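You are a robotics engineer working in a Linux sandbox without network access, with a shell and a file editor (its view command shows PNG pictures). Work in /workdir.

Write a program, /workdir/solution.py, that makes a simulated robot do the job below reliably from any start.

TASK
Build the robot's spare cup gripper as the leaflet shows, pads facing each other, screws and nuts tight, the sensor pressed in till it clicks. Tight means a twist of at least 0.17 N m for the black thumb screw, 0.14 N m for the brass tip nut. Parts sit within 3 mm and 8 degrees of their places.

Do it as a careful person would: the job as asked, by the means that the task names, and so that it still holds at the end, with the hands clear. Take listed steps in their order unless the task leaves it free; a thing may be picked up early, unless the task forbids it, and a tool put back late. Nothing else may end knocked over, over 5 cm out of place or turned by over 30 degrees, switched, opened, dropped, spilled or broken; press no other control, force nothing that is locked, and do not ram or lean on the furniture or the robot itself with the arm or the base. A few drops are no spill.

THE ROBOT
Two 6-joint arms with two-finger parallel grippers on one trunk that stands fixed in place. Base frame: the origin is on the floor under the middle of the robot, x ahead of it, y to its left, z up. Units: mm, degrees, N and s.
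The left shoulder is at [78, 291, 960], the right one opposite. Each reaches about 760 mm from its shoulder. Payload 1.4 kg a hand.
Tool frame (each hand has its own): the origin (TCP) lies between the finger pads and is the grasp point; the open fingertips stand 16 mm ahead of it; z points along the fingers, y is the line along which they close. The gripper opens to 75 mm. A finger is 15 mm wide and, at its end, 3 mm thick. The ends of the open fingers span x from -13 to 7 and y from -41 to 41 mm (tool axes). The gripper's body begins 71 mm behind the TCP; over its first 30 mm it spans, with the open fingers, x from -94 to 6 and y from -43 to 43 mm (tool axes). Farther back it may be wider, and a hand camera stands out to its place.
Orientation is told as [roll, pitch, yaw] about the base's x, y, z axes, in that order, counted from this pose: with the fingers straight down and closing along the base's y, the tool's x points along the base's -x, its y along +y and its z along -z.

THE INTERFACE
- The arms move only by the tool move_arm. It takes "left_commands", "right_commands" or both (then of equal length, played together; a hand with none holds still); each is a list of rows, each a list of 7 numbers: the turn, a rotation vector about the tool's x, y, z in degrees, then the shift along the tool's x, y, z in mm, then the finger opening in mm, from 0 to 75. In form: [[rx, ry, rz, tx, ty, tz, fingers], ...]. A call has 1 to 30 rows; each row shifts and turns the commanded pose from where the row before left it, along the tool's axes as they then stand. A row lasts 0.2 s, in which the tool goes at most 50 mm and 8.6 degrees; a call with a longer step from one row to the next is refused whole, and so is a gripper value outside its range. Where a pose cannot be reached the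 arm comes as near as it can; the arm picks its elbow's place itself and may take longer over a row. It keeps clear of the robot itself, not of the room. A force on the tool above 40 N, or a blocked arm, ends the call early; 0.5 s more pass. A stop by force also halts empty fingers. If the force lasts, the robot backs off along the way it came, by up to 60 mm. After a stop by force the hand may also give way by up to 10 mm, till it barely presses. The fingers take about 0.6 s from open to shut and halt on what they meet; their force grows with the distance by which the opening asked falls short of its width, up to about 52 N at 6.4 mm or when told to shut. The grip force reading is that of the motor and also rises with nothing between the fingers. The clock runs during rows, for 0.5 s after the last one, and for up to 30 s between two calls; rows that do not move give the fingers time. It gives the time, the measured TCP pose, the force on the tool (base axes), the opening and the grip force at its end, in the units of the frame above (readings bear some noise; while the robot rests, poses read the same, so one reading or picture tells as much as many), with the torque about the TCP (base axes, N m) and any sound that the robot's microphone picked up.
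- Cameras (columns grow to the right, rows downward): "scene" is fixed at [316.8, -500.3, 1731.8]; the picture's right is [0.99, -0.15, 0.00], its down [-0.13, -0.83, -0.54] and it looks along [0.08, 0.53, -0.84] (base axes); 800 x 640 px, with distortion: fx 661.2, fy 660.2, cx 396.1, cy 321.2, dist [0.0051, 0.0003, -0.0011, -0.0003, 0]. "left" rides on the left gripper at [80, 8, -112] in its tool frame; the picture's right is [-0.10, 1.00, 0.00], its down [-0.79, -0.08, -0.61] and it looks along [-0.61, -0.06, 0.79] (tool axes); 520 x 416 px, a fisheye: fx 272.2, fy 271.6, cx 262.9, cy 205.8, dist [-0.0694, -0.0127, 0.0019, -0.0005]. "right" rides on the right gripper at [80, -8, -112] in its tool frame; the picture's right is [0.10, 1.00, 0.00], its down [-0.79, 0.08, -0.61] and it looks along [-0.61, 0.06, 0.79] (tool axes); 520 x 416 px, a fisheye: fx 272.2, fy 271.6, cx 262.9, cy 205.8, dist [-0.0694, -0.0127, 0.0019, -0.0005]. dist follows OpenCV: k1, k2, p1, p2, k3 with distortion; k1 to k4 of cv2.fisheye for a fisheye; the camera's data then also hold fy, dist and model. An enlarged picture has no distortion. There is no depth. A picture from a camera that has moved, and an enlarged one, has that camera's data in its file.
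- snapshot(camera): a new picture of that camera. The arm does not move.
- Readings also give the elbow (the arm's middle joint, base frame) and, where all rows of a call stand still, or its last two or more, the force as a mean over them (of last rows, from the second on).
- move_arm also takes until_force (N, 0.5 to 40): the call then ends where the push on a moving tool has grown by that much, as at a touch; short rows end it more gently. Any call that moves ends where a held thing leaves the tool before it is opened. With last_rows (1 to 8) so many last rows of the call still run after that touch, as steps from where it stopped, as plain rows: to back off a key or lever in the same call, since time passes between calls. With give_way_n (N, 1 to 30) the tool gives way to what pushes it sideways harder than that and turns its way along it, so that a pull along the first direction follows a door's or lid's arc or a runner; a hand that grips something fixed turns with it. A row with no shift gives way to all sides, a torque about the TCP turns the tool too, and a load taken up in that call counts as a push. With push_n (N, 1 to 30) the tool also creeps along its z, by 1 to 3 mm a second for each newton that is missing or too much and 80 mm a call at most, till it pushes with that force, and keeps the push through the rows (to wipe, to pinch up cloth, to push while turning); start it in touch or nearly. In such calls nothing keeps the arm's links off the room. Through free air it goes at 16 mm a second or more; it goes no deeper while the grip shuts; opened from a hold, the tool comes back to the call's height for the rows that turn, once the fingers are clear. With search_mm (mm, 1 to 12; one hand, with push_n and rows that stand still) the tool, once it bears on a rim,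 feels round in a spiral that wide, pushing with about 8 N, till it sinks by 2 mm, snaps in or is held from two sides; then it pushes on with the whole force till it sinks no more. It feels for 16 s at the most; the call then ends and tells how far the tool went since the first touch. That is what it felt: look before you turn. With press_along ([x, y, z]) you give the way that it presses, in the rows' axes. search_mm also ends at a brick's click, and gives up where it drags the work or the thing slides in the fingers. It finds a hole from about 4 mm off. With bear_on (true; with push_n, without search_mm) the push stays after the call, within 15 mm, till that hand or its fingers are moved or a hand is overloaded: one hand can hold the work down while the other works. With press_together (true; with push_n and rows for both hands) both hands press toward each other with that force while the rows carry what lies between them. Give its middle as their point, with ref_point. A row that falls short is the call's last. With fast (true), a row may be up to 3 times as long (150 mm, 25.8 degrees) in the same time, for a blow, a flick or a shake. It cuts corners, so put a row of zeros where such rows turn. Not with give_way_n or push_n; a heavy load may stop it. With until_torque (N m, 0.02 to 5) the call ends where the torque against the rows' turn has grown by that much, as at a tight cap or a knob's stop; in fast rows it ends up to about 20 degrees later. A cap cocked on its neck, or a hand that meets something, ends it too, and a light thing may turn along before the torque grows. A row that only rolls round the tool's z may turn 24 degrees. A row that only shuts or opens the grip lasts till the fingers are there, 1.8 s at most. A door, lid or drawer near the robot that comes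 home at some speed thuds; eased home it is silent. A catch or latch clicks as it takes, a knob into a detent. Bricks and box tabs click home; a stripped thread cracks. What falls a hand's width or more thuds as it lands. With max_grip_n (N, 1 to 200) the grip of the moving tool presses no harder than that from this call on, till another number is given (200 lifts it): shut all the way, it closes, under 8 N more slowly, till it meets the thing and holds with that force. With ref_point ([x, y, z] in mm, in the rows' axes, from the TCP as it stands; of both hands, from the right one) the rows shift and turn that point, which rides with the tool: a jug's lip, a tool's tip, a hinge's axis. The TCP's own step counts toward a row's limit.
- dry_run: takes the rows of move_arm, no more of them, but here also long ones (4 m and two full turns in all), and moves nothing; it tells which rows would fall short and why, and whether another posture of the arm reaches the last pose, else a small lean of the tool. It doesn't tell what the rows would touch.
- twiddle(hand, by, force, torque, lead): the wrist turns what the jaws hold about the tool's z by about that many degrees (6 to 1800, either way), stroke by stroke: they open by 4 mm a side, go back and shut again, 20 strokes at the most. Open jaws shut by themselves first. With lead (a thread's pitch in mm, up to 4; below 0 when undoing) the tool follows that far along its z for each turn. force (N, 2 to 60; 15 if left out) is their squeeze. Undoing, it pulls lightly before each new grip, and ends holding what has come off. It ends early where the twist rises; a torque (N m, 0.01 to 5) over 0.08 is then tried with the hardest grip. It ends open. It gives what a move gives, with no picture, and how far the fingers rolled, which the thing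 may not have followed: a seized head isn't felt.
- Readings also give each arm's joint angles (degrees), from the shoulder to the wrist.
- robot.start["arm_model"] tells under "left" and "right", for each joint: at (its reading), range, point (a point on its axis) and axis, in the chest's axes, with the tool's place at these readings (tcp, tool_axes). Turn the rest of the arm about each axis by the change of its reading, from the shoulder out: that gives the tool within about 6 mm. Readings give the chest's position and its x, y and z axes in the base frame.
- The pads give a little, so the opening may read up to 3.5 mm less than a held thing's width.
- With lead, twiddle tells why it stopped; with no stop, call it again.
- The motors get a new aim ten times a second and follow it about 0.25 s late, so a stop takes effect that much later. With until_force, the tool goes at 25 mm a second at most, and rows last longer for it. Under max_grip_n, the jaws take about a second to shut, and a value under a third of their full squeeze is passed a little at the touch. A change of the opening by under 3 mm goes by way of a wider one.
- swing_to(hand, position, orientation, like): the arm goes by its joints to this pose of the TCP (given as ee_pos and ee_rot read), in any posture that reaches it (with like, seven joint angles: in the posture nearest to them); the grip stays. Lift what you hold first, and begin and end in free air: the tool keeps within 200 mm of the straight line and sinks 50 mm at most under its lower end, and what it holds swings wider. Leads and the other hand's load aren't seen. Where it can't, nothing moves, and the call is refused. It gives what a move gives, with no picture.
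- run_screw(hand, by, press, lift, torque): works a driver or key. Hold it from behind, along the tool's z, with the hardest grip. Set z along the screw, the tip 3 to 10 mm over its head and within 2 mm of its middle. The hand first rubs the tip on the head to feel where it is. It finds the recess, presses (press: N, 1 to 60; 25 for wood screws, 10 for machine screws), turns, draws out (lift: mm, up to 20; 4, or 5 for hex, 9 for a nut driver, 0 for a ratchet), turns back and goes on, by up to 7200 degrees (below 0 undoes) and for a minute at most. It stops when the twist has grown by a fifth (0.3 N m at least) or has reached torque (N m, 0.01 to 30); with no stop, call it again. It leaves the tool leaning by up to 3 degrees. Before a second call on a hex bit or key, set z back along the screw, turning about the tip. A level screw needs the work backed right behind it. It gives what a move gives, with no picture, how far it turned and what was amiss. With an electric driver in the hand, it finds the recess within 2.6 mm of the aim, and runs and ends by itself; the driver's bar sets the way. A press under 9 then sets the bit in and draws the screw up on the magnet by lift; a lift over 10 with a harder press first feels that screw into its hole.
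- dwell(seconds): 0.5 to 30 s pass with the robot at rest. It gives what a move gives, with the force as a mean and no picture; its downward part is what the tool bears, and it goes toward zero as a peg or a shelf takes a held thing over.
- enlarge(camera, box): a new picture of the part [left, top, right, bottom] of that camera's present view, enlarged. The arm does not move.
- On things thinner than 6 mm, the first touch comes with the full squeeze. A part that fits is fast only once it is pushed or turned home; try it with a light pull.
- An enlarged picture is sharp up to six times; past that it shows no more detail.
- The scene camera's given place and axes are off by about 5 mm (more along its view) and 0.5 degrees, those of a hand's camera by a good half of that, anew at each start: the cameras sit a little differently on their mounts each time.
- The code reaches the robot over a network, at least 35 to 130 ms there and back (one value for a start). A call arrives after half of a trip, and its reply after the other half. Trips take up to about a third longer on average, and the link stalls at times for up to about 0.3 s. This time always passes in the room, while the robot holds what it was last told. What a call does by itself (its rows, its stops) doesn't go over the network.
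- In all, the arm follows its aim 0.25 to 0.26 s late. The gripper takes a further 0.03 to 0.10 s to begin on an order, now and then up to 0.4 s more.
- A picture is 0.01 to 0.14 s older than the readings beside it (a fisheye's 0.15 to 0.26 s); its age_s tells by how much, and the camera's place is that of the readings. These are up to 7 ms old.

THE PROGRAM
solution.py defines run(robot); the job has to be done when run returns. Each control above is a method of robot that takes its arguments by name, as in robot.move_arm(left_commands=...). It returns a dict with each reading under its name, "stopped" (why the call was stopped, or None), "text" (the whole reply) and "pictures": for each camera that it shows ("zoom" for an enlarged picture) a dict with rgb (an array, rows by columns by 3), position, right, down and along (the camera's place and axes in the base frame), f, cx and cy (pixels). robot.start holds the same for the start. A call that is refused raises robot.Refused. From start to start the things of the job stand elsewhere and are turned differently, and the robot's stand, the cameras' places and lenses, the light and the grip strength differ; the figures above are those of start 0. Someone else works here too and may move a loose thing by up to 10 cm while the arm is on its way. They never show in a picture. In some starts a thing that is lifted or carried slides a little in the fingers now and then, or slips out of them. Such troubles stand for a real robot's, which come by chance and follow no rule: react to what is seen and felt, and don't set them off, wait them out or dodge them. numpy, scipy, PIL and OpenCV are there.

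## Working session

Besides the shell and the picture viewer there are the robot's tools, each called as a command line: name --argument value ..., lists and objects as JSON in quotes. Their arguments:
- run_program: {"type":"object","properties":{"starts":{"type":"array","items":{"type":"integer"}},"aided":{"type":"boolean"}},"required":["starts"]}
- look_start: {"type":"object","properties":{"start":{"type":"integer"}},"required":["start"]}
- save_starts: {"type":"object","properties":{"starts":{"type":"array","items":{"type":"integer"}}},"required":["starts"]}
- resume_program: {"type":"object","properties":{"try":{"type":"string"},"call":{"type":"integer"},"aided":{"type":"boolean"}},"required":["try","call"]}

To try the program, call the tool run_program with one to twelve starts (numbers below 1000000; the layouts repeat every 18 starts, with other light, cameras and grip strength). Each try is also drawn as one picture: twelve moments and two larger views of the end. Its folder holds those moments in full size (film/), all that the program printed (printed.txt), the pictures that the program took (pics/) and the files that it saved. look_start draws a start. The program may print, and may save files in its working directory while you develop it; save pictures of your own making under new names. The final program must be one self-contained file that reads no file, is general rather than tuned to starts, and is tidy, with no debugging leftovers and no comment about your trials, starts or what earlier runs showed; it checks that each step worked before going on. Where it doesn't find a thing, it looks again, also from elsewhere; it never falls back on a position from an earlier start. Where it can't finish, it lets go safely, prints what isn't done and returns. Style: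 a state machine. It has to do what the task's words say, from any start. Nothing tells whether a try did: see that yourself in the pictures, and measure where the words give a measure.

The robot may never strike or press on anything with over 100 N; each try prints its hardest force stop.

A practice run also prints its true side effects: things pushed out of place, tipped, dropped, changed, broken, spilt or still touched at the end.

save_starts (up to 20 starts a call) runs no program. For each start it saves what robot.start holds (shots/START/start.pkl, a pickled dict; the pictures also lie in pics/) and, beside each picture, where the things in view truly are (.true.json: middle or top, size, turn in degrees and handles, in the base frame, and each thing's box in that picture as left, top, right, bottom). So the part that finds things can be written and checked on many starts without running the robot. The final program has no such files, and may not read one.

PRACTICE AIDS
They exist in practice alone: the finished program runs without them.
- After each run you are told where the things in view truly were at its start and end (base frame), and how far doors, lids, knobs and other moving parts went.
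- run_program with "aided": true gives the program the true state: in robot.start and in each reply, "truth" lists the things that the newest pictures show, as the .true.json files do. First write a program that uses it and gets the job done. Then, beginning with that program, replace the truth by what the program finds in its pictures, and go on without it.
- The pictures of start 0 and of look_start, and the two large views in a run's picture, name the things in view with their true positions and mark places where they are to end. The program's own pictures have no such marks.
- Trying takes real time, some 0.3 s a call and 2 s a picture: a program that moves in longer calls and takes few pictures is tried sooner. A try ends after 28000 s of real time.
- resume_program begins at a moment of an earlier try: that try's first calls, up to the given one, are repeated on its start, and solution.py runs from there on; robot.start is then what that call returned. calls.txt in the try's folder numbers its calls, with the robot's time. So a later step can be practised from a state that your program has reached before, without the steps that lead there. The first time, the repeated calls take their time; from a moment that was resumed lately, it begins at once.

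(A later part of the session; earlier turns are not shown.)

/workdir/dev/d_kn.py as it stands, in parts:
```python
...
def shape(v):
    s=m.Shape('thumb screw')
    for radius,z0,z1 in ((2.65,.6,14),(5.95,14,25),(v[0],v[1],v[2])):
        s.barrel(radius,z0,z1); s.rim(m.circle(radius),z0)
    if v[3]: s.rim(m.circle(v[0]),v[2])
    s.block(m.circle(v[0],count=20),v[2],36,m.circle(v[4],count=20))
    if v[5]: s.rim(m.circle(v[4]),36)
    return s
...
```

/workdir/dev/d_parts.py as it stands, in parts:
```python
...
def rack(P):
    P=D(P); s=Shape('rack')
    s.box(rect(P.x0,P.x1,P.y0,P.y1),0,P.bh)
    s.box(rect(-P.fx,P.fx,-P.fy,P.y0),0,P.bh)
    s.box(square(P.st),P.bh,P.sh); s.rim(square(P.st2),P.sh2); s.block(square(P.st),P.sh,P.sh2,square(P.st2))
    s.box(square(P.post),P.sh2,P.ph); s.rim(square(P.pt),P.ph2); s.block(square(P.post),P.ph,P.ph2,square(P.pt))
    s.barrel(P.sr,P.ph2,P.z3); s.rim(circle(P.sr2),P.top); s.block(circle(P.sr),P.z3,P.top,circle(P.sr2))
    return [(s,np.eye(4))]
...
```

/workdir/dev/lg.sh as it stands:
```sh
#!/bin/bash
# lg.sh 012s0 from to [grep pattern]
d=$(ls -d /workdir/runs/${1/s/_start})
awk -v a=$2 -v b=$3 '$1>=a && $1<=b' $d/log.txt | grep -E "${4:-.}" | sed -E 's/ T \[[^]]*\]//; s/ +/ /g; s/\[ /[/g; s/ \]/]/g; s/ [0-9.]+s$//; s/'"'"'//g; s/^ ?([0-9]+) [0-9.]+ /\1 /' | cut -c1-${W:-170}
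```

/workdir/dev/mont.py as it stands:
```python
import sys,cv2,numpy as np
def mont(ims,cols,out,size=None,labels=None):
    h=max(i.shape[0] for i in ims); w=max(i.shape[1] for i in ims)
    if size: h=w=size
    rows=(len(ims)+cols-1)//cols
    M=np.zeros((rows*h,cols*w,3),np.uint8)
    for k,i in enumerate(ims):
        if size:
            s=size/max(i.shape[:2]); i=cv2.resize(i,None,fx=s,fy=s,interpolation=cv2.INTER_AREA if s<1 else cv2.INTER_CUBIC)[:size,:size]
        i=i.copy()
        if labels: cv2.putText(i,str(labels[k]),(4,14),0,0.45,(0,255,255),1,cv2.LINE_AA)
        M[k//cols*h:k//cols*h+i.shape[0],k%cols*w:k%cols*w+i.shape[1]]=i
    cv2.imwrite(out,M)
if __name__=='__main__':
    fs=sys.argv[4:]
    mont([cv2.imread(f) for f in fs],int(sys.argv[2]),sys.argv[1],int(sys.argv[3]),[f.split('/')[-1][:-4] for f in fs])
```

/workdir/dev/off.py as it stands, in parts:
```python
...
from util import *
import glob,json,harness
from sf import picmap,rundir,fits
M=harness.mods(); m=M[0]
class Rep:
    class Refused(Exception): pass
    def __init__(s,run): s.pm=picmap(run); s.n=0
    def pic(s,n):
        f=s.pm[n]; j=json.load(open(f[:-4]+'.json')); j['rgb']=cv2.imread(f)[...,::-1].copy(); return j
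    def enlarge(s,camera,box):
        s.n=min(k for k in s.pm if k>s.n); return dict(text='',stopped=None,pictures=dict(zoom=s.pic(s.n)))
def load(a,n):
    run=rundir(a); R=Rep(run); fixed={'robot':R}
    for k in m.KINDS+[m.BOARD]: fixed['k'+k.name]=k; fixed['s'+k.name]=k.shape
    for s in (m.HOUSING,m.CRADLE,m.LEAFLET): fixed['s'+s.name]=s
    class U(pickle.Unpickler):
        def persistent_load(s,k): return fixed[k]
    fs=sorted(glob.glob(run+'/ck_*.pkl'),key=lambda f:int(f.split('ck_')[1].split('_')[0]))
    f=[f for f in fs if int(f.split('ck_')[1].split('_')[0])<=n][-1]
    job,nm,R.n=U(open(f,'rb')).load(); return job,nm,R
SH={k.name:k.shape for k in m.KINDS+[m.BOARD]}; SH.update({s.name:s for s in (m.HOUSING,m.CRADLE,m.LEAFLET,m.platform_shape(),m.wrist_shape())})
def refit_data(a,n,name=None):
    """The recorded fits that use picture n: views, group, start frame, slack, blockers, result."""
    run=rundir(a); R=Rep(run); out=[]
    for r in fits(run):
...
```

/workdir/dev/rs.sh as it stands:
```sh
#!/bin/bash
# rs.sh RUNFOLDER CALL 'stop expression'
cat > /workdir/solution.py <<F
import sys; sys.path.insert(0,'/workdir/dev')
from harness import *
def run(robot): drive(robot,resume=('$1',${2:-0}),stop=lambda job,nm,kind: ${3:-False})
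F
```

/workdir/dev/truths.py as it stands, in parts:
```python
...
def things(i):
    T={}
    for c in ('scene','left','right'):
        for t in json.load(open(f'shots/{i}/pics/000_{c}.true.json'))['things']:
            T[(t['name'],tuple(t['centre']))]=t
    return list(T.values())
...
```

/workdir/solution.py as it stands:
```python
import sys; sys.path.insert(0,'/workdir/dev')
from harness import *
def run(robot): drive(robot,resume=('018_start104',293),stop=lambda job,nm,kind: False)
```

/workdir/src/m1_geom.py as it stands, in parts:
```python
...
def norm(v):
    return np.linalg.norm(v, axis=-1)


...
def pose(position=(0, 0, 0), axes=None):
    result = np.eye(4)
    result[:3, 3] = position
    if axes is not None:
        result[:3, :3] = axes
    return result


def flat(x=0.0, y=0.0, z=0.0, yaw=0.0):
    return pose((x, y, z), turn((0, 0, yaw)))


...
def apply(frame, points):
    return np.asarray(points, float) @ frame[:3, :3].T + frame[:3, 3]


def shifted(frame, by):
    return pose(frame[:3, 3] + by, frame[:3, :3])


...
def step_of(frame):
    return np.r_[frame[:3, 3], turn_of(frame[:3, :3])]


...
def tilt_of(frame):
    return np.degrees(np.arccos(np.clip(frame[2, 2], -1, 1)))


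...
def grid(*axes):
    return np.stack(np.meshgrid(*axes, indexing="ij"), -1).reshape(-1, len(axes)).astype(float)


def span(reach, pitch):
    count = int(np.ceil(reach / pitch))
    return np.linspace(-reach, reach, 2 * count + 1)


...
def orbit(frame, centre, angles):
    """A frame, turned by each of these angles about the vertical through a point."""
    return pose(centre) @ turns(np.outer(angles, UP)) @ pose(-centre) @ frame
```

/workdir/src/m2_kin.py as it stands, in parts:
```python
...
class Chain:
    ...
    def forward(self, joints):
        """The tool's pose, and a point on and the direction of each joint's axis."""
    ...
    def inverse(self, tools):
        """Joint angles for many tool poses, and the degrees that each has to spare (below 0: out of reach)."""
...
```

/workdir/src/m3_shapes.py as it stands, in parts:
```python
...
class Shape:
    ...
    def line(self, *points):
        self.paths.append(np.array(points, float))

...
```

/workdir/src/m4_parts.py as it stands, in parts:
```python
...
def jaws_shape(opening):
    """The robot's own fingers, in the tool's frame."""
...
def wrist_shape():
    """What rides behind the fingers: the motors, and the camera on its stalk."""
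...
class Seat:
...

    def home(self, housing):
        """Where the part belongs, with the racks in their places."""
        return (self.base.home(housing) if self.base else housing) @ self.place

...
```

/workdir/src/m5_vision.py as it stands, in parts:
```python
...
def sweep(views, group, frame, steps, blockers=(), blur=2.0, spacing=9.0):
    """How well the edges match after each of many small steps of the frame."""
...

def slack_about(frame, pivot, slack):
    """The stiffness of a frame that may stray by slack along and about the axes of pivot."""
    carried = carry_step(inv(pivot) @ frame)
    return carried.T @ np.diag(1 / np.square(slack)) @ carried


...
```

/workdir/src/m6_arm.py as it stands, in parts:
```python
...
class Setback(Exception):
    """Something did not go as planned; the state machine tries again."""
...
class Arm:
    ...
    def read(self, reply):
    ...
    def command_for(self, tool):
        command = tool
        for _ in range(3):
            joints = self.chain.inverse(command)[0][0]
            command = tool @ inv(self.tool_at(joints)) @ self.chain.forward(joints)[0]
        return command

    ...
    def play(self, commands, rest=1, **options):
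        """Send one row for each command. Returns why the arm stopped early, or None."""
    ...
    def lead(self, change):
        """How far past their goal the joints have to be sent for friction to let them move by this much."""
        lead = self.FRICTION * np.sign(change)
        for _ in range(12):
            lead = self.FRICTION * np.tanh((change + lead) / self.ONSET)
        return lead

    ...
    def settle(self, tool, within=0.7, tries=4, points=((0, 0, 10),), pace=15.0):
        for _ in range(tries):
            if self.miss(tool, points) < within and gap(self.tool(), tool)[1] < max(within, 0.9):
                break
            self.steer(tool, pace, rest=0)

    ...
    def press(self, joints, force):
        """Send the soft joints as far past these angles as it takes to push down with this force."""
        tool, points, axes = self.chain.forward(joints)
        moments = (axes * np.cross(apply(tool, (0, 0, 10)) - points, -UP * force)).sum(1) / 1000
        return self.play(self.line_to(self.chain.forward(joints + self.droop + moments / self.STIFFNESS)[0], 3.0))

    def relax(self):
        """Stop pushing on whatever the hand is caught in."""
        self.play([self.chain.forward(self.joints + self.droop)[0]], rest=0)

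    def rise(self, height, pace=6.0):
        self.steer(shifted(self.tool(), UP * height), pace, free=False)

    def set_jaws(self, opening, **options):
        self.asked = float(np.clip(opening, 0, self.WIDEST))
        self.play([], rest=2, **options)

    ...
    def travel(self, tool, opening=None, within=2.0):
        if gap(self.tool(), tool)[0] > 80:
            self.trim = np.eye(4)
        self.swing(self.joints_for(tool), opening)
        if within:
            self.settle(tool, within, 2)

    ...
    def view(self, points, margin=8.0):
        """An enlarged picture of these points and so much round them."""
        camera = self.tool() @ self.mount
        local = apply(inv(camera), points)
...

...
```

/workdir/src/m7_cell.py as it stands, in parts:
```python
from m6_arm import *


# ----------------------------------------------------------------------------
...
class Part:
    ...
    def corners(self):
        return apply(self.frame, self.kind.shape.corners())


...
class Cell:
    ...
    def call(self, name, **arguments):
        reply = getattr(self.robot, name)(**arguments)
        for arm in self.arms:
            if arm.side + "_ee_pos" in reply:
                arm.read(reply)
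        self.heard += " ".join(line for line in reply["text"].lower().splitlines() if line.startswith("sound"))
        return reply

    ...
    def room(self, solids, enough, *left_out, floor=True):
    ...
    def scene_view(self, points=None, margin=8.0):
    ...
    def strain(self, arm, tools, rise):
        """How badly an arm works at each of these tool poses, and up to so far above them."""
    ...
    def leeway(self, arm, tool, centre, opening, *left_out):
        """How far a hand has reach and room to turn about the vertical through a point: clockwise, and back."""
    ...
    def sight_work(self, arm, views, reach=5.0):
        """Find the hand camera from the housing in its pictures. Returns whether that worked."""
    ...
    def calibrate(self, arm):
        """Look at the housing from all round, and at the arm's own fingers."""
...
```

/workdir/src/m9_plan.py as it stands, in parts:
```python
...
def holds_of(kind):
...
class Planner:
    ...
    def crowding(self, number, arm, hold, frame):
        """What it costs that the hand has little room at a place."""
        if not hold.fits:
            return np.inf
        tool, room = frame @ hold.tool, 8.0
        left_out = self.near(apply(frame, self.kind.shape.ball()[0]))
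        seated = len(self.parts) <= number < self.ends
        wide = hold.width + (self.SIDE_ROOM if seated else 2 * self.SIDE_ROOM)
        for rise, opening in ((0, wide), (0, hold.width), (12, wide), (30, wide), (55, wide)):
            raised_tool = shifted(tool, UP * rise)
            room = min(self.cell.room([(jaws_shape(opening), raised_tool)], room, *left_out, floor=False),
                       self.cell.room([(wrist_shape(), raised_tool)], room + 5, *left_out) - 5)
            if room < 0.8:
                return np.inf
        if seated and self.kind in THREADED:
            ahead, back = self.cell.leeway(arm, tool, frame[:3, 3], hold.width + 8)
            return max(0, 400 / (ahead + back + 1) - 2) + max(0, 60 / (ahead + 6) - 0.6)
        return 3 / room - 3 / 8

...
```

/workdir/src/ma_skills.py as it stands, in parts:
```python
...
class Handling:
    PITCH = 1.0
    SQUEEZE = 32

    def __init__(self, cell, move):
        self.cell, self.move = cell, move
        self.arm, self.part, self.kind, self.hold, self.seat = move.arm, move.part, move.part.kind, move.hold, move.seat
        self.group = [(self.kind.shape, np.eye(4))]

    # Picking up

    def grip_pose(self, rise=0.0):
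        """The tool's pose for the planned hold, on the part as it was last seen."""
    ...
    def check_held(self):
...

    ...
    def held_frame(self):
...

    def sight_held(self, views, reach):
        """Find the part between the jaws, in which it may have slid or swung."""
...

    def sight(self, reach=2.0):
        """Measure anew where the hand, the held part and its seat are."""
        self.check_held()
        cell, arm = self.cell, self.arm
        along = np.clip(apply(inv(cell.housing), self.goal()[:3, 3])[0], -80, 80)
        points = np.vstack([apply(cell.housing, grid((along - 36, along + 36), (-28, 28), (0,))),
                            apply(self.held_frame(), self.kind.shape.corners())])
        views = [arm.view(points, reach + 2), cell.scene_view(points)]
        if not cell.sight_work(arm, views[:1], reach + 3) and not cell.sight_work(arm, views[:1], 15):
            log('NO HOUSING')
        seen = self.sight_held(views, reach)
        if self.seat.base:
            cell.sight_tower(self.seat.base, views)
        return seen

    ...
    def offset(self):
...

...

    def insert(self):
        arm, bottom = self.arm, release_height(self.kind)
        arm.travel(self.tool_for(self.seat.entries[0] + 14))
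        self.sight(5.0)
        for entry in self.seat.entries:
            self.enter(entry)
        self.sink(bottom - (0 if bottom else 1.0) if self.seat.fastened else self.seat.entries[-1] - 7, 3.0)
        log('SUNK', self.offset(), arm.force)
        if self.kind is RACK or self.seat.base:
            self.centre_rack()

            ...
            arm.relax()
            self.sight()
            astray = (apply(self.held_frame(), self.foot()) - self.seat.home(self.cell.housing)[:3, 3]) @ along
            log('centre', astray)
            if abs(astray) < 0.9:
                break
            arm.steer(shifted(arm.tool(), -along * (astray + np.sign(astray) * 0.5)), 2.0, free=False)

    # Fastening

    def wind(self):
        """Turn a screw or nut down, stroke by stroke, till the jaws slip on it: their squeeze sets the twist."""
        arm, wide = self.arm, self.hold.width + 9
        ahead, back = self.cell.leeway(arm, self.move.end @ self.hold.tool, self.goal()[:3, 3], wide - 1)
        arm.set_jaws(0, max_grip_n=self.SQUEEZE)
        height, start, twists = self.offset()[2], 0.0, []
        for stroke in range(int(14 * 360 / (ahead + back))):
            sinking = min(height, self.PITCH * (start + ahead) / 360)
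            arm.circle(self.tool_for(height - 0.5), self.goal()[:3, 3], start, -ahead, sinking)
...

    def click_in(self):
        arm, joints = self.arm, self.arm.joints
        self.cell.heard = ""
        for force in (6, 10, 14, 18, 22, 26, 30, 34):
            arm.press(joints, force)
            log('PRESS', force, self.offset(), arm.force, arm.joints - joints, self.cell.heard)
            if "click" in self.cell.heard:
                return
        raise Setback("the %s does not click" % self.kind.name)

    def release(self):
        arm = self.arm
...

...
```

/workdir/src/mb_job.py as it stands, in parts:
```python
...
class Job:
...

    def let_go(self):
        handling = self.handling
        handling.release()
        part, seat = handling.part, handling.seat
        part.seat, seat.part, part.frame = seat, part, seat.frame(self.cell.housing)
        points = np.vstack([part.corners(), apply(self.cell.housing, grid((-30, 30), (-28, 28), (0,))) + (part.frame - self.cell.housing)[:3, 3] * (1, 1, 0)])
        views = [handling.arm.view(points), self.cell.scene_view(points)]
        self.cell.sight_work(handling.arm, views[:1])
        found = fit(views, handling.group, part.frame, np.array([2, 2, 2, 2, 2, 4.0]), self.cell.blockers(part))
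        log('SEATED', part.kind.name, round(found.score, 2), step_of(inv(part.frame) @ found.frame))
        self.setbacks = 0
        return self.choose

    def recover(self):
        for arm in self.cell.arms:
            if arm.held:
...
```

View /workdir/view/m.png

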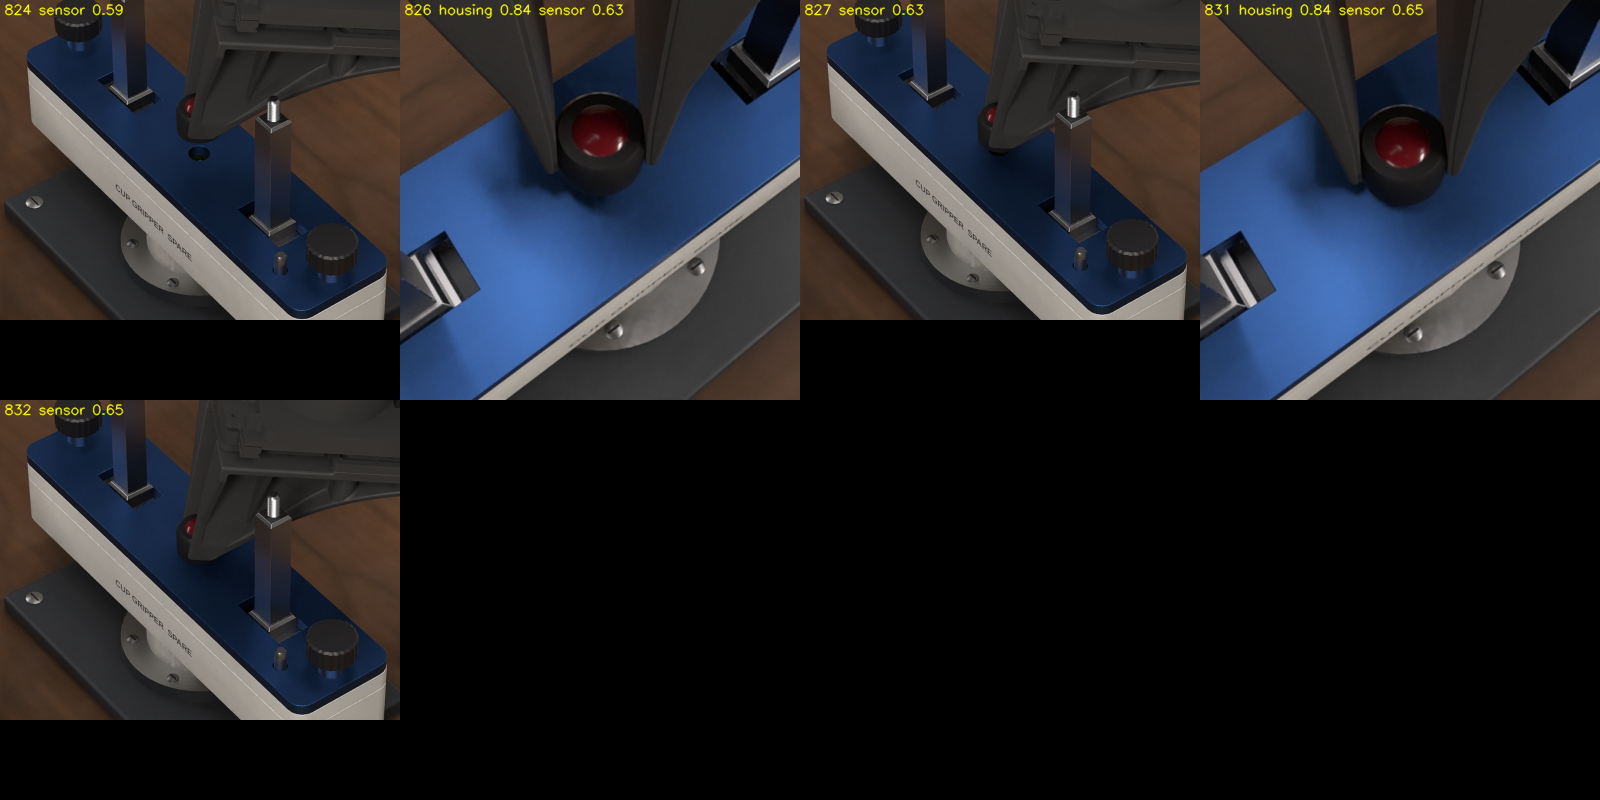

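```bash
cd /workdir && python - <<'E'
import re
def edit(p,*pairs):
    s=open(p).read()
    for a,b in pairs:
        assert s.count(a)==1,(p,a,s.count(a))
        s=s.replace(a,b)
    open(p,'w').write(s)
open('dev/ed.py','w').write('''import glob
def path(k): return glob.glob('/workdir/src/%s*.py'%k)[0]
def edit(k,*pairs):
    p=path(k); s=open(p).read()
    for a,b in zip(pairs[::2],pairs[1::2]):
        assert s.count(a)==1,(p,a,s.count(a))
        s=s.replace(a,b)
    open(p,'w').write(s)
def redef(k,name,text):
    """Replace the def called name (first match) by text."""
    import re
    p=path(k); L=open(p).read().split('\\n')
    i=[n for n,l in enumerate(L) if re.match(r'\\s*(def|class) %s\\\\b'.replace('\\\\\\\\','\\\\')%name,l)][0]; ind=len(L[i])-len(L[i].lstrip()); j=i+1
    while j<len(L) and (not L[j].strip() or len(L[j])-len(L[j].lstrip())>ind): j+=1
    while not L[j-1].strip(): j-=1
    if not text: j+=1
    L[i:j]=text.strip('\\n').split('\\n') if text else []
    open(p,'w').write('\\n'.join(L))
''')
E
cd dev && python - <<'E'
from ed import *
redef('m7','leeway','')
edit('m7','''if line.startswith("sound"))''','''if line.startswith("heard"))''')
redef('m7','sight_tower','''
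    def sight_tower(self, rack, views):
        """Find a rack anew, with all that it carries: it can slide in the housing."""
        tower = [part for part in self.parts if part.seat and part.seat.root() is rack]
        before, blockers = rack.part.frame, self.blockers(*tower)
        group = [(part.kind.shape, inv(before) @ part.frame) for part in tower]
        guided = rack.home(self.housing)
        guided = guided @ flat((inv(guided) @ before)[0, 3])
        found = search_along(views, group, guided, np.outer(span(7, 0.25), (1, 0, 0)), (3, 0.5, 0.3, 0.7, 0.4, 0.7), blockers)
        if found.score > 0.35:
            for part in tower:
                part.frame = found.frame @ inv(before) @ part.frame

    def sight_seat(self, arm, seat, points, reach=2.0):
        """Measure anew where a hand and a seat are. Returns the views, which show these points too."""
        along = np.clip(seat.home(np.eye(4))[0, 3], -80, 80)
        points = np.vstack([apply(self.housing, grid((along - 36, along + 36), (-28, 28), (0,))), points])
        views = [arm.view(points, reach + 2), self.scene_view(points)]
        if not self.sight_work(arm, views[:1], reach + 3) and not self.sight_work(arm, views[:1], 15):
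            log('NO HOUSING')
        if seat.root().kind is RACK and seat.root().part:
            self.sight_tower(seat.root(), views)
        if seat.base and seat.base.base:
            part = seat.base.part
            found = fit(views, [(part.kind.shape, np.eye(4))], part.frame, (0.5, 0.5, 0.3, 0.5, 0.5, 3), self.blockers(part),
                        (6, 3), seat.base.frame(self.housing))
            part.frame = found.frame if found.score > 0.35 else part.frame
        return views
''')
edit('m7','from m6_arm import *\n','from m6_arm import *\ndef log(*a): pass\n')
edit('m5','''def slack_about(''','''def search_along(views, group, frame, shifts, slack, blockers=()):
    """Fit a group that lies near the frame, shifted along its own axes by one of these."""
    scores, fits = sweep(views, group, frame, np.c_[shifts, 0 * shifts], blockers), []
    floor = 0.9 * scores.max()
    while len(fits) < 2 and scores.max() >= floor:
        best = shifts[scores.argmax()]
        fits.append(fit(views, group, frame @ pose(best), slack, blockers, (5, 3)))
        scores[norm(shifts - best) < 1.5] = -1
    return max(fits, key=lambda found: found.score)


def slack_about(''')
edit('m4','''    def home(self, housing):''','''    def root(self):
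        return self.base.root() if self.base else self

    def home(self, housing):''')
edit('m9','''        if seated and self.kind in THREADED:
            ahead, back = self.cell.leeway(arm, tool, frame[:3, 3], hold.width + 8)
            return max(0, 400 / (ahead + back + 1) - 2) + max(0, 60 / (ahead + 6) - 0.6)
''','')
s=open(path('m9')).read()
s+='''

def plan_strokes(cell, seat):
    """The arm, the tool's pose in the seat's frame and the clockwise stroke from it that turn a screw or nut soonest."""
    frame, angles, best = seat.frame(cell.housing), np.arange(0, -720, -10.0), (np.inf, None)
    for hold in holds_of(seat.kind):
        if hold.tool[2, 2] > -0.7 or not hold.fits:
            continue
        tools = orbit(frame @ hold.tool, frame[:3, 3], angles)
        roomy = [cell.room([(jaws_shape(hold.width + 9), tool), (wrist_shape(), tool)], 4, seat.part) >= 3.5 for tool in tools[:36]]
        for arm in cell.arms:
            joints, spare = arm.chain.inverse(tools)
            smooth = np.abs(np.diff(joints, axis=0, prepend=joints[:1])).max(1) < 30
            for elbow in (60, 45, 30):
                usable = np.tile(roomy, 2) & smooth & (spare > 9) & (joints[:, 2] > elbow) & (cell.strain(arm, tools, 30) < np.inf)
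                for first, last in np.flatnonzero(np.diff(np.r_[0, usable, 0])).reshape(-1, 2):
                    stroke = angles[first] - angles[last - 1]
                    cost = 110 / (stroke + 1e-3) + (60 - elbow) / 50 + 1 + hold.tool[2, 2] + hold.cost / 3 + 0.2 * (arm is not cell.working)
                    if stroke > 20 and cost < best[0]:
                        best = cost, (arm, hold, inv(frame) @ tools[first], stroke)
    return best[1]
'''
open(path('m9'),'w').write(s)
redef('m6','circle','''
    def circle(self, tool, centre, by, opening, **options):
        """Set the jaws, then turn from a tool pose about the vertical through a point; the wrist is sent ahead."""
        shares = np.linspace(0, 1, int(abs(by) / 16) + 3)
        shares = 0.7 * shares + 0.3 * (0.5 - 0.5 * np.cos(np.pi * shares))
        way = self.chain.inverse([self.command_for(tool) for tool in orbit(tool, centre, by * shares)])[0]
        rates = np.gradient(way, axis=0)[1:]
        sent = way[1:] + self.lead(rates) + self.droop
        sent[:-1] += rates[:-1] * self.LAG
        self.asked = float(opening)
        return self.play([self.aim] + [self.chain.forward(joints)[0] for joints in sent], fast=True, **options)
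''')
redef('ma','wind','')
redef('ma','sight','''
    def sight(self, reach=2.0):
        """Measure anew where the hand, the held part and its seat are."""
        self.check_held()
        views = self.cell.sight_seat(self.arm, self.seat, apply(self.held_frame(), self.kind.shape.corners()), reach)
        return self.sight_held(views, reach)
''')
redef('ma','click_in','''
    def click_in(self):
        """Press harder step by step till the catch is heard."""
        joints = self.arm.joints
        for force in (8, 14, 20, 26, None):
            if "snap" in self.cell.heard or "click" in self.cell.heard:
                return
            if force:
                self.arm.press(joints, force)
        raise Setback("the %s does not click" % self.kind.name)
''')
edit('ma','''    PITCH = 1.0
    SQUEEZE = 32

''','','''    # Fastening

''','','''        self.sight(5.0)
''','''        self.sight(5.0)
        self.cell.heard = ""
''')
s=open(path('ma')).read()
s+='''

class Winding:
    """Turns a screw or nut down, stroke by stroke, till the jaws slip on it: their squeeze sets the twist."""

    PITCH = 1.0
    TIGHT = 0.2

    def __init__(self, cell, seat, arm, hold, tool, stroke):
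        self.cell, self.seat, self.arm, self.hold, self.first, self.stroke = cell, seat, arm, hold, tool, stroke
        self.height = (seat.part.frame - seat.frame(cell.housing))[2, 3]
        self.wide = hold.width + 9

    def axis(self):
        return self.seat.frame(self.cell.housing)[:3, 3]

    def tool(self, angle, rise=0.0):
        tool = self.seat.frame(self.cell.housing) @ self.first
        return orbit(shifted(tool, UP * (self.height + rise)), self.axis(), [angle])[0]

    def sight(self):
        part = self.seat.part
        views = self.cell.sight_seat(self.arm, self.seat, part.corners(), 5.0)
        found = search_along(views, [(part.kind.shape, np.eye(4))], self.seat.frame(self.cell.housing),
                             np.outer(np.arange(-1, 12, 0.25), UP), (0.5, 0.5, 2, 1, 1, 1), self.cell.blockers(part))
        log('HEIGHT', self.height, step_of(inv(self.seat.frame(self.cell.housing)) @ found.frame), found.score)
        if found.score > 0.35:
            part.frame = found.frame
            self.height = max(0.0, (found.frame[:3, 3] - self.axis())[2])

    def approach(self):
        arm = self.arm
        arm.travel(self.tool(0, 22), self.wide)
        self.sight()
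        arm.settle(self.tool(0, 9), 1.0)
        arm.settle(self.tool(0), 1.0)

    def wind(self):
        arm, squeeze, readings = self.arm, 24, []
        for count in range(int(11 * 360 / self.stroke) + 4):
            arm.circle(self.tool(0, -0.6), self.axis(), -self.stroke, 0, max_grip_n=squeeze)
            if abs(arm.opening + 1.5 - self.hold.width) > 3:
                break
            readings.append(arm.torque[2])
            twists = np.array(readings[-2:]) - np.clip(np.median(readings), 0.02, 0.07)
            self.height = max(0.0, self.height - self.PITCH * self.stroke / 360)
            log('WIND', count, squeeze, round(self.height, 1), arm.torque, arm.force)
            if count and twists.min() > 0.15 and twists.mean() > self.TIGHT:
                return True
            squeeze += 6 * (twists[-1] > 0.1)
            arm.circle(self.tool(-self.stroke), self.axis(), self.stroke, self.wide, max_grip_n=200)
            arm.settle(self.tool(0), 2.0, 2)
        return False

    def withdraw(self):
        self.arm.relax()
        self.arm.set_jaws(self.wide, max_grip_n=200)
        self.arm.rise(22)
'''
open(path('ma'),'w').write(s)
redef('mb','insert','''
    def insert(self):
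        self.handling.insert()
        return self.click if self.handling.kind is SENSOR else self.let_go
''')
redef('mb','fasten','''
    def click(self):
        self.handling.click_in()
        self.handling.seat.fastened = True
        return self.let_go

    def tighten(self):
        seat = next(seat for step in self.steps for seat in step if seat.part and not seat.fastened)
        strokes = plan_strokes(self.cell, seat)
        if strokes is None:
            raise Setback("no arm can turn the %s" % seat.kind.name)
        log('STROKES', strokes[0].side, 180 - tilt_of(strokes[2]), strokes[3])
        winding = Winding(self.cell, seat, *strokes)
        if not winding.arm.calibrated:
            self.cell.calibrate(winding.arm)
        winding.approach()
        tight = winding.wind()
        winding.withdraw()
        winding.sight()
        if not tight or winding.height > 1.5:
            raise Setback("the %s is not tight" % seat.kind.name)
        seat.fastened = True
        return self.choose
''')
redef('mb','let_go','''
    def let_go(self):
        handling = self.handling
        handling.release()
        part, seat = handling.part, handling.seat
        height = handling.offset()[2] * 0 if seat.fastened else (part.frame - seat.frame(self.cell.housing))[2, 3]
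        part.seat, seat.part, part.frame = seat, part, shifted(seat.frame(self.cell.housing), UP * height)
        self.setbacks = 0
        if not seat.fastened:
            return self.tighten
        views = self.cell.sight_seat(handling.arm, seat, part.corners())
        found = fit(views, handling.group, part.frame, np.array([2, 2, 2, 2, 2, 4.0]), self.cell.blockers(part))
        log('SEATED', part.kind.name, round(found.score, 2), step_of(inv(seat.home(self.cell.housing)) @ found.frame))
        return self.choose
''')
E
cd .. && ls runs/024_start104/ck* && cat > dev/t_str.py <<'E'
from off import *
import time
job,nm,R=load('024s104',807)
print(job.cell.arms[0].chain.limits)
for seat in job.steps[4]:
    t=time.time(); r=m.plan_strokes(job.cell,seat); print(r[0].side,180-m.tilt_of(r[2]),r[1].cost,r[3],time.time()-t)
E
OMP_NUM_THREADS=1 python dev/t_str.py
```

```text
runs/024_start104/ck_293_0.0.pkl
runs/024_start104/ck_308_284.1.pkl
runs/024_start104/ck_323_296.5.pkl
runs/024_start104/ck_558_640.2.pkl
runs/024_start104/ck_563_644.1.pkl
runs/024_start104/ck_582_664.0.pkl
runs/024_start104/ck_638_705.8.pkl
runs/024_start104/ck_802_969.2.pkl
runs/024_start104/ck_807_972.9.pkl
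runs/024_start104/ck_820_992.4.pkl
runs/024_start104/ck_833_1005.9.pkl
runs/024_start104/ck_841_1017.2.pkl
[[-148.  173.]
 [ -88.  118.]
 [   2.  175.]
 [ -88.   88.]
 [   2.  178.]
 [-118.  118.]]
left 9.999999999999972 0.0 130.0 0.8224244117736816
left 9.999999999999972 0.375 120.0 0.6746382713317871
```

```bash
cd /workdir && cat dev/t_plan.py dev/emu.py dev/t_find.py; dev/rs.sh 024_start104 807 "False"; ls runs/011_start92 | head; ls /tmp/*.pkl 2>/dev/null | head
```

```text
from emu import *
from m9_plan import *
from truths import things
for st in map(int,sys.argv[1:]):
    R=Emu('011_start%d'%st); cell=Cell(R); t=time.time()
    cell.housing=R.d['housing']; cell.eye=R.d['eye']; cell.fixtures['housing']=HOUSING,cell.housing
    F=pickle.load(open('dev/found_%d.pkl'%st,'rb'))
    for n,s in dict(board=BOARD.shape,leaflet=LEAFLET,cradle=CRADLE).items(): cell.fixtures[n]=s,F['fixtures'][n]
    K={k.name:k for k in KINDS}; cell.parts=[Part(K[n],f,1) for n,f in F['parts']]
    for a in cell.arms: a.parked=cell.parking(a)
    print('==',st,[a.parked[0] for a in cell.arms]); out=[]
    for stp in leaflet_steps():
        for _ in range(7):
            seats=[s for s in stp if not s.part]
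            if not seats: break
            t=time.time(); m=plan(cell,seats) if cell.loose(seats[0].kind) else None
            if m is None:
                out.append('NONE '+seats[0].kind.name+str(len(cell.loose(seats[0].kind)))); s=seats[0]; s.part=Part(s.kind,s.frame(cell.housing),1); s.part.seat=s; cell.parts.append(s.part); continue
            q=[m.arm.chain.inverse(f@m.hold.tool)[0][0] for f in (m.start,m.end)]
            ln=[int(np.sign(-(f@m.hold.tool)[2,0])*(180-tilt_of(f@m.hold.tool))) for f in (m.start,m.end)]
            out.append('%s%s %s c%.1f lean%d/%d el%d/%d%s'%('' if m.seat else '*',m.part.kind.name.split()[-1],m.arm.side[0],m.cost,*ln,q[0][2],q[1][2],' %.0fs'%(time.time()-t) if time.time()-t>2 else ''))
            m.part.frame=m.end
            if m.seat: m.seat.part=m.part; m.part.seat=m.seat; m.part.frame=m.seat.frame(cell.housing)
    print('; '.join(out))
"""Offline stand-in for the scene camera, from mosaics."""
from util import *
import m7_cell
class Emu:
    class Refused(Exception): pass
    def __init__(s,run):
        s.d=d=pickle.load(open(f'/workdir/runs/{run}/data.pkl','rb')); s.start=dict(d['start']); s.start.update(d['last']); s.n=0; s.log=[]
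    def enlarge(s,camera,box):
        P=[v['pic'] for v in s.d['views']]; w=P[0]; H,W=w['rgb'].shape[:2]
        k=min(W/(box[2]-box[0]),H/(box[3]-box[1])); c=np.array([box[0]+box[2],box[1]+box[3]])/2
        f=w['f']*k; cx,cy=(np.array([w['cx'],w['cy']])-c)*k+[W/2,H/2]
        out=np.zeros((H,W,3),np.uint8)
        for p in (P if k>1.05 else P[:1]):
            r=f/p['f']; im=p['rgb'] if r>0.7 else cv2.GaussianBlur(p['rgb'],(0,0),0.4/r)
            A=np.array([[r,0,cx-.5-(p['cx']-.5)*r],[0,r,cy-.5-(p['cy']-.5)*r]])
            if A[0,2]>W or A[1,2]>H or A[0,2]+W*r<0 or A[1,2]+H*r<0: continue
            cv2.warpAffine(im,A,(W,H),out,cv2.INTER_LINEAR,cv2.BORDER_TRANSPARENT)
        s.n+=1; s.log.append(out)
        return dict(text='',stopped=None,pictures=dict(zoom=dict(rgb=out,f=f,cx=cx,cy=cy)))
from emu import *
from m8_finder import *
from truths import things
ims=[];labs=[]
for st in map(int,sys.argv[1:]):
    R=Emu('011_start%d'%st); cell=Cell(R); t=time.time()
    cell.housing=R.d['housing']; cell.eye=R.d['eye']; cell.fixtures['housing']=HOUSING,cell.housing
    ok=cell.find_leaflet()
    area=lambda x0,x1: apply(cell.housing,grid((x0,x1),(-220,190),(-70,-20)))
    survey(cell,cell.scene_view,area(-560,560),[BOARD,COVER])
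    for x in (-380,0,380): survey(cell,cell.scene_view,area(x-200,x+200),[k for k in KINDS if k is not DOWEL])
    print(st,'leaf',ok,'board','board' in cell.fixtures,'pics',R.n,'%.1fs'%(time.time()-t))
    T=things(st%18); left=list(cell.parts); out=[]
    for th in T:
        c=np.array(th['centre']); p=min(left,key=lambda p:norm(p.centre()-c)) if left else None
        nm=th['name'].split()[-1]
        if p is None or norm(p.centre()-c)>22: out.append('MISS '+nm); continue
        left.remove(p); k=p.kind
        dy=0 if k.round else wrap(yaw_of(p.frame)+180-th['yaw'],360/k.turns)
        if k.name.split()[-1]!=nm or abs(tilt_of(p.frame)-th['tilt'])>10 or (abs(dy)>6 and th['tilt']<5): out.append('BAD %s as %s tilt %d dy %d %.2f'%(nm,k.name,tilt_of(p.frame),dy,p.score))
        elif 0<p.score<0.65: out.append('low %s %.2f'%(nm,p.score))
    print('   ',out,'extra',[(p.kind.name,int(tilt_of(p.frame)),round(p.score,2)) for p in left])
    v=cell.scene_view(area(-520,480)); v.screens=(); im=bgr(v)
    for s,f in cell.standing():
        if s.paths: draw(v,[(s,np.eye(4))],f,im,spacing=3)
    ims.append(im); labs.append(st)
    pickle.dump(dict(fixtures={k:f for k,(s,f) in cell.fixtures.items()},parts=[(p.kind.name,p.frame) for p in cell.parts]),open('dev/found_%d.pkl'%st,'wb'))
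mont(ims,min(len(ims),2),'view/m.png',None,labs)
calls.txt
data.pkl
film
film.png
fits.pkl
log.txt
pics
printed.txt
solution.py
```

```bash
cd /workdir && cat dev/truths.py; sed -n 1,65p dev/util.py; ls shots | tr '\n' ' '; ls dev/*.pkl; OMP_NUM_THREADS=1 python - <<'E'
import sys; sys.path.insert(0,'dev')
from truths import things
for t in things(2): print(t)
E
```

```text
import json, sys, numpy as np
def things(i):
    T={}
    for c in ('scene','left','right'):
        for t in json.load(open(f'shots/{i}/pics/000_{c}.true.json'))['things']:
            T[(t['name'],tuple(t['centre']))]=t
    return list(T.values())
if __name__=='__main__':
    import collections
    allp=collections.defaultdict(list)
    for i in map(int,sys.argv[1:]):
        T=things(i)
        print(i,len(T),[ (t['name'],t['centre'],t['tilt'],t['size'],t['yaw']) for t in T if t['tilt']>0], set(t['foot_top_z'][0] for t in T), set(k for t in T for k in t)-{'name','centre','size','yaw','tilt','foot_top_z','box'})
        for t in T: allp[t['name']].append(t['centre']+[t['yaw']]+t['size'])
    for n,p in allp.items():
        p=np.array(p); print(n,len(p),p.min(0),p.max(0))
import sys, pickle, json, glob, os, time
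sys.path.insert(0,'/workdir/src'); sys.path.insert(0,'/workdir/dev')
from m2_kin import *
from m5_vision import *
from mont import mont
np.set_printoptions(precision=2,suppress=True,linewidth=170)
def rpose(r,h): return pose(r[h+'_ee_pos'],Rotation.from_euler('xyz',r[h+'_ee_rot'],degrees=True).as_matrix()@FINGERS_DOWN)
def campose(p): return pose(p['position'],Rotation.from_matrix(np.array([p['right'],p['down'],p['along']]).T).as_matrix())
def loadpic(f):
    p=json.load(open(f[:-4]+'.json')); p['rgb']=cv2.imread(f)[:,:,::-1].copy(); return p
def bgr(v): return np.ascontiguousarray(v.rgb[:,:,::-1])
def draw(v,group,frame,im=None,col=(0,255,0),blockers=(),s=1,spacing=4):
    if im is None:
        im=bgr(v)
        if s!=1: im=cv2.resize(im,None,fx=s,fy=s,interpolation=cv2.INTER_CUBIC)
    o=Outline(v,group,frame,blockers,spacing)
    for p in (o.pixels(frame)+.5)*s-.5: cv2.circle(im,(int(p[0]*16),int(p[1]*16)),8,col,-1,cv2.LINE_AA,4)
    return im
def fishbox(p,pts,minsize=87):
    x=pts[:,:2]/pts[:,2:]; r=norm(x); th=np.arctan(r); d=p['dist']
    td=th*(1+d[0]*th**2+d[1]*th**4+d[2]*th**6+d[3]*th**8)
    px=x*(td/r)[:,None]*[p['f'],p['fy']]+[p['cx'],p['cy']]
    lo,hi=px.min(0),px.max(0); c=(lo+hi)/2; h=np.maximum((hi-lo)/2,minsize/2)
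    b=np.r_[c-h,c+h]; return [int(v) for v in np.clip(b,0,[520,416,520,416])]
class Simple:
    def __init__(s,robot,h,log):
        s.robot,s.h,s.log=robot,h,log; s.r=robot.start; s.C=rpose(s.r,h); s.g=75
        s.chain=Chain(s.r['arm_model'][h],np.array(s.r['chest position'])); s.fish=s.r['pictures'][h]
        s.mount=inv(s.C)@campose(s.fish)
    def go(s,B,g=None,stepmm=30,ang=7,still=1,**kw):
        if g is not None: s.g=g
        d,a=gap(s.C,B); n=int(max(1,np.ceil(d/stepmm),np.ceil(a/ang)))
        P=[blend(s.C,B,i/n) for i in range(n+1)]+[B]*still
        rows=[]
        for A,Bb in zip(P,P[1:]):
            v=step_of(inv(A)@Bb); rows.append([*map(float,v[3:]),*map(float,v[:3]),float(s.g)])
        for i in range(0,len(rows),30):
            s.r=s.robot.move_arm(**{s.h+'_commands':rows[i:i+30]},**kw)
            if s.r['stopped']: print('STOP',s.r['stopped'])
        s.C=B
        d,a=gap(B,rpose(s.r,s.h))
        if (d>5 or a>2.5) and not getattr(s,'touch',0):
            print('OFF',round(d,1),round(a,1),B[:3,3],s.chain.inverse(P)[1].min(),[l for l in s.r['text'].split('\n') if not l.startswith(('left_','right_','chest','clock')) and 'allow' not in l])
            s.C=rpose(s.r,s.h)
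        return s.r
    def zoom(s,pts,tag='',minsize=87):
        cam=rpose(s.r,s.h)@s.mount
        box=fishbox(s.fish,apply(inv(cam),pts),minsize)
        p=s.robot.enlarge(camera=s.h,box=box)['pictures']['zoom']
        s.log.append(dict(hand=s.h,tag=tag,pic=p,box=box,cmd=s.C,read={k:v for k,v in s.r.items() if k!='pictures'}))
    def tool(s,p,lean=0,roll=0,side=0):
        head=np.degrees(np.arctan2(p[1]-s.chain.base[1],p[0]-s.chain.base[0]))
        return pose(p,turn((0,0,head))@turn((0,-lean,0))@turn((side,0,0))@turn((0,0,roll))@FINGERS_DOWN)
def plot(series,w=700,h=170,lim=None,label=''):
    im=np.full((h,w,3),40,np.uint8); S=np.array(series,float); lim=lim or np.abs(S).max()*1.05
    cv2.line(im,(0,h//2),(w,h//2),(110,110,110)); cv2.line(im,(0,0),(w,0),(255,255,255))
    for k,s in enumerate(S.T):
        cv2.polylines(im,[np.c_[np.arange(len(s))*w/len(s),h/2-s/lim*h/2].astype(np.int32)],False,[(80,80,255),(0,255,0),(255,180,0),(255,255,255),(255,0,255),(0,255,255)][k],1,cv2.LINE_AA)
    cv2.putText(im,f'{label} +-{lim:.2f}',(4,14),0,0.45,(0,255,255),1,cv2.LINE_AA); return im
def loaddata(run):
    import m7_cell
    d=pickle.load(open(f'/workdir/runs/{run}/data.pkl','rb'))
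    d['V']=[View(v['pic'],v['camera'],v['screens']) for v in d['views']]
    for v,w in zip(d['V'],d['views']): v.tag=w['tag']
    return d
0 1 10 11 12 13 14 15 16 17 18 19 2 20 27 3 33 38 4 45 5 51 6 7 8 9 dev/cal_005_start0.pkl
dev/cal_005_start18.pkl
dev/calobj_005_start0.pkl
dev/calobj_005_start18.pkl
dev/fingP.pkl
dev/found_104.pkl
dev/found_105.pkl
dev/found_107.pkl
dev/found_92.pkl
dev/found_93.pkl
dev/found_94.pkl
dev/found_96.pkl
dev/found_99.pkl
{'name': 'brass pinion', 'centre': [458.0, 36.0, 745.0], 'size': [19.0, 19.0, 9.0], 'yaw': -81.0, 'tilt': 0, 'foot_top_z': [740.0, 749.0], 'box': [480, 216, 487, 225]}
{'name': 'blue cover', 'centre': [347.0, 199.0, 755.0], 'size': [228.0, 56.0, 6.0], 'yaw': -93.0, 'tilt': 0, 'foot_top_z': [752.0, 758.0], 'box': [506, 174, 538, 200]}
{'name': 'jaw rack', 'centre': [450.0, 146.0, 786.0], 'size': [93.0, 28.0, 93.0], 'yaw': -19.0, 'tilt': 0, 'foot_top_z': [740.0, 833.0], 'box': [491, 201, 513, 254]}
{'name': 'steel dowel', 'centre': [379.0, -346.0, 759.0], 'size': [6.0, 6.0, 26.0], 'yaw': -89.0, 'tilt': 0, 'foot_top_z': [746.0, 772.0]}
{'name': 'white finger', 'centre': [538.0, -400.0, 768.0], 'size': [27.0, 24.0, 56.0], 'yaw': 123.0, 'tilt': 0, 'foot_top_z': [740.0, 796.0], 'box': [311, 249, 328, 282]}
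{'name': 'orange pad', 'centre': [590.0, -277.0, 762.0], 'size': [15.0, 32.0, 45.0], 'yaw': -109.0, 'tilt': 0, 'foot_top_z': [740.0, 785.0]}
{'name': 'grey tip plate', 'centre': [562.0, 101.0, 744.0], 'size': [30.0, 24.0, 9.0], 'yaw': 94.0, 'tilt': 0, 'foot_top_z': [740.0, 749.0]}
{'name': 'jaw rack', 'centre': [653.0, 196.0, 786.0], 'size': [93.0, 28.0, 93.0], 'yaw': 165.0, 'tilt': 0, 'foot_top_z': [740.0, 833.0], 'box': [472, 249, 502, 285]}
{'name': 'steel dowel', 'centre': [380.0, -396.0, 759.0], 'size': [6.0, 6.0, 26.0], 'yaw': -89.0, 'tilt': 0, 'foot_top_z': [746.0, 772.0]}
{'name': 'white finger', 'centre': [391.0, -224.0, 768.0], 'size': [27.0, 24.0, 56.0], 'yaw': 179.0, 'tilt': 0, 'foot_top_z': [740.0, 796.0], 'box': [411, 190, 438, 222]}
{'name': 'orange pad', 'centre': [617.0, -217.0, 762.0], 'size': [15.0, 32.0, 45.0], 'yaw': -60.0, 'tilt': 0, 'foot_top_z': [740.0, 785.0]}
{'name': 'grey tip plate', 'centre': [382.0, 38.0, 744.0], 'size': [30.0, 24.0, 9.0], 'yaw': 142.0, 'tilt': 0, 'foot_top_z': [740.0, 749.0], 'box': [490, 188, 500, 203]}
{'name': 'cup sensor', 'centre': [530.0, -305.0, 750.0], 'size': [22.0, 22.0, 20.0], 'yaw': 153.0, 'tilt': 0, 'foot_top_z': [740.0, 759.0]}
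{'name': 'black thumb screw', 'centre': [517.0, -415.0, 758.0], 'size': [24.0, 24.0, 36.0], 'yaw': -157.0, 'tilt': 180, 'foot_top_z': [740.0, 776.0], 'box': [309, 243, 321, 263]}
{'name': 'brass tip nut', 'centre': [525.0, -464.0, 747.0], 'size': [22.0, 22.0, 14.0], 'yaw': 2.0, 'tilt': 0, 'foot_top_z': [740.0, 754.0], 'box': [283, 248, 295, 259]}
{'name': 'black thumb screw', 'centre': [571.0, -96.0, 758.0], 'size': [24.0, 24.0, 36.0], 'yaw': 166.0, 'tilt': 0, 'foot_top_z': [740.0, 776.0], 'box': [432, 261, 442, 269]}
```

resume_program --try "024_start104" --call 807 --aided true

```text
start 104: the program ran to its end; ended at 1109 s after 139 calls; force stops 0; side effects: none; picture: runs/025_start104/film.png
truly, at the start (base frame, mm): brass pinion middle [375.0, 558.0, 745.0], turned 25.0 degrees; blue cover middle [40.0, 576.0, 755.0], turned -51.0 degrees; jaw rack middle [152.0, 675.0, 786.0], turned -91.0 degrees; steel dowel middle [326.0, 227.0, 759.0], turned -41.0 degrees; white finger middle [200.0, 363.0, 768.0], turned 106.0 degrees; orange pad middle [569.0, 255.0, 762.0], turned 23.0 degrees; grey tip plate middle [499.0, 416.0, 744.0], turned 36.0 degrees; jaw rack middle [345.0, 603.0, 786.0], turned 45.0 degrees; steel dowel middle [364.0, 194.0, 759.0], turned -41.0 degrees; white finger middle [495.0, 259.0, 768.0], turned -36.0 degrees; orange pad middle [598.0, 210.0, 762.0], turned -143.0 degrees; grey tip plate middle [263.0, 336.0, 744.0], turned 22.0 degrees; cup sensor middle [559.0, 404.0, 750.0], turned 53.0 degrees; black thumb screw middle [585.0, 320.0, 758.0], turned -54.0 degrees; brass tip nut middle [484.0, 361.0, 747.0], turned -48.0 degrees; black thumb screw middle [651.0, 338.0, 758.0], turned 101.0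 degrees
truly, at the end (base frame, mm): brass pinion middle [304.0, 445.0, 805.0], turned 45.0 degrees; blue cover middle [304.0, 445.0, 813.0], turned 135.0 degrees; jaw rack middle [317.0, 426.0, 846.0], turned -45.0 degrees; steel dowel middle [353.0, 373.0, 813.0], turned -123.0 degrees; white finger middle [198.0, 363.0, 768.0], turned 106.0 degrees; orange pad middle [569.0, 255.0, 762.0], turned 23.0 degrees; grey tip plate middle [499.0, 416.0, 744.0], turned 36.0 degrees; jaw rack middle [292.0, 464.0, 846.0], turned 135.0 degrees; steel dowel middle [255.0, 519.0, 813.0], turned 46.0 degrees; white finger middle [343.0, 407.0, 846.0], turned -44.0 degrees; orange pad middle [598.0, 210.0, 762.0], turned -143.0 degrees; grey tip plate middle [263.0, 336.0, 744.0], turned 22.0 degrees; cup sensor middle [304.0, 445.0, 820.0], turned -54.0 degrees; black thumb screw middle [376.0, 373.0, 820.0], turned -139.0 degrees; brass tip nut middle [484.0, 361.0, 747.0], turned -48.0 degrees; brass tip nut middle [645.0, 157.0, 747.0], turned 78.0 degrees
Setback: the jaws did not close on the finger
Setback: the jaws did not close on the finger
Setback: the jaws did not close on the finger
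Setback: the jaws did not close on the finger
seated 10 real 770
```

```bash
cd /workdir; W=200 dev/lg.sh 025s104 0 2900 "WIND|HEIGHT|STROKES|heard|rror|PLAN|DIP|SETB|SEATED|SUNK|centre |NO H"
```

```text
828 DIP 0 5 [0.06 0.33 1.28 0.12 0.54 -0.07] [-0.9 -0.1 3.2]
829 l 3 sink<insert [302.4 451.3 832.5] F [4.9 0.9 7.4] op 20.3 59.5 {until_force: 16} heard: snap
829 SUNK [0.18 0.25 0.2] [4.9 0.9 7.4]
834 SEATED sensor 0.66 [0.04 -0.01 0.31 0.15 0.19 0.85]
834 PLAN finger left cost 0.4 lean 10.000000000000028 True
855 DIP 0 75 [-1.26 -0.09 71.23 0.47 0.18 -1.78] [-0.1 -0.3 -0.1]
865 DIP 0 63 [-0.43 0.23 57.43 0.73 -0.35 -2.4] [1.8 1. 0.2]
866 SUNK [-0.21 -0.09 -0.27] [0.2 -0.3 2.8]
869 centre -0.20924549051710273
874 SEATED finger 0.74 [-0.59 -0.4 0.16 0.12 -0.06 0.4]
874 PLAN finger left cost 0.6 lean 10.000000000000028 True
890 SETBACK the jaws did not close on the finger
890 PLAN finger left cost 0.6 lean 10.000000000000028 True
910 SETBACK the jaws did not close on the finger
910 PLAN finger left cost 0.7 lean 10.000000000000028 True
928 SETBACK the jaws did not close on the finger
928 PLAN finger left cost 0.7 lean 10.000000000000028 True
946 SETBACK the jaws did not close on the finger
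```

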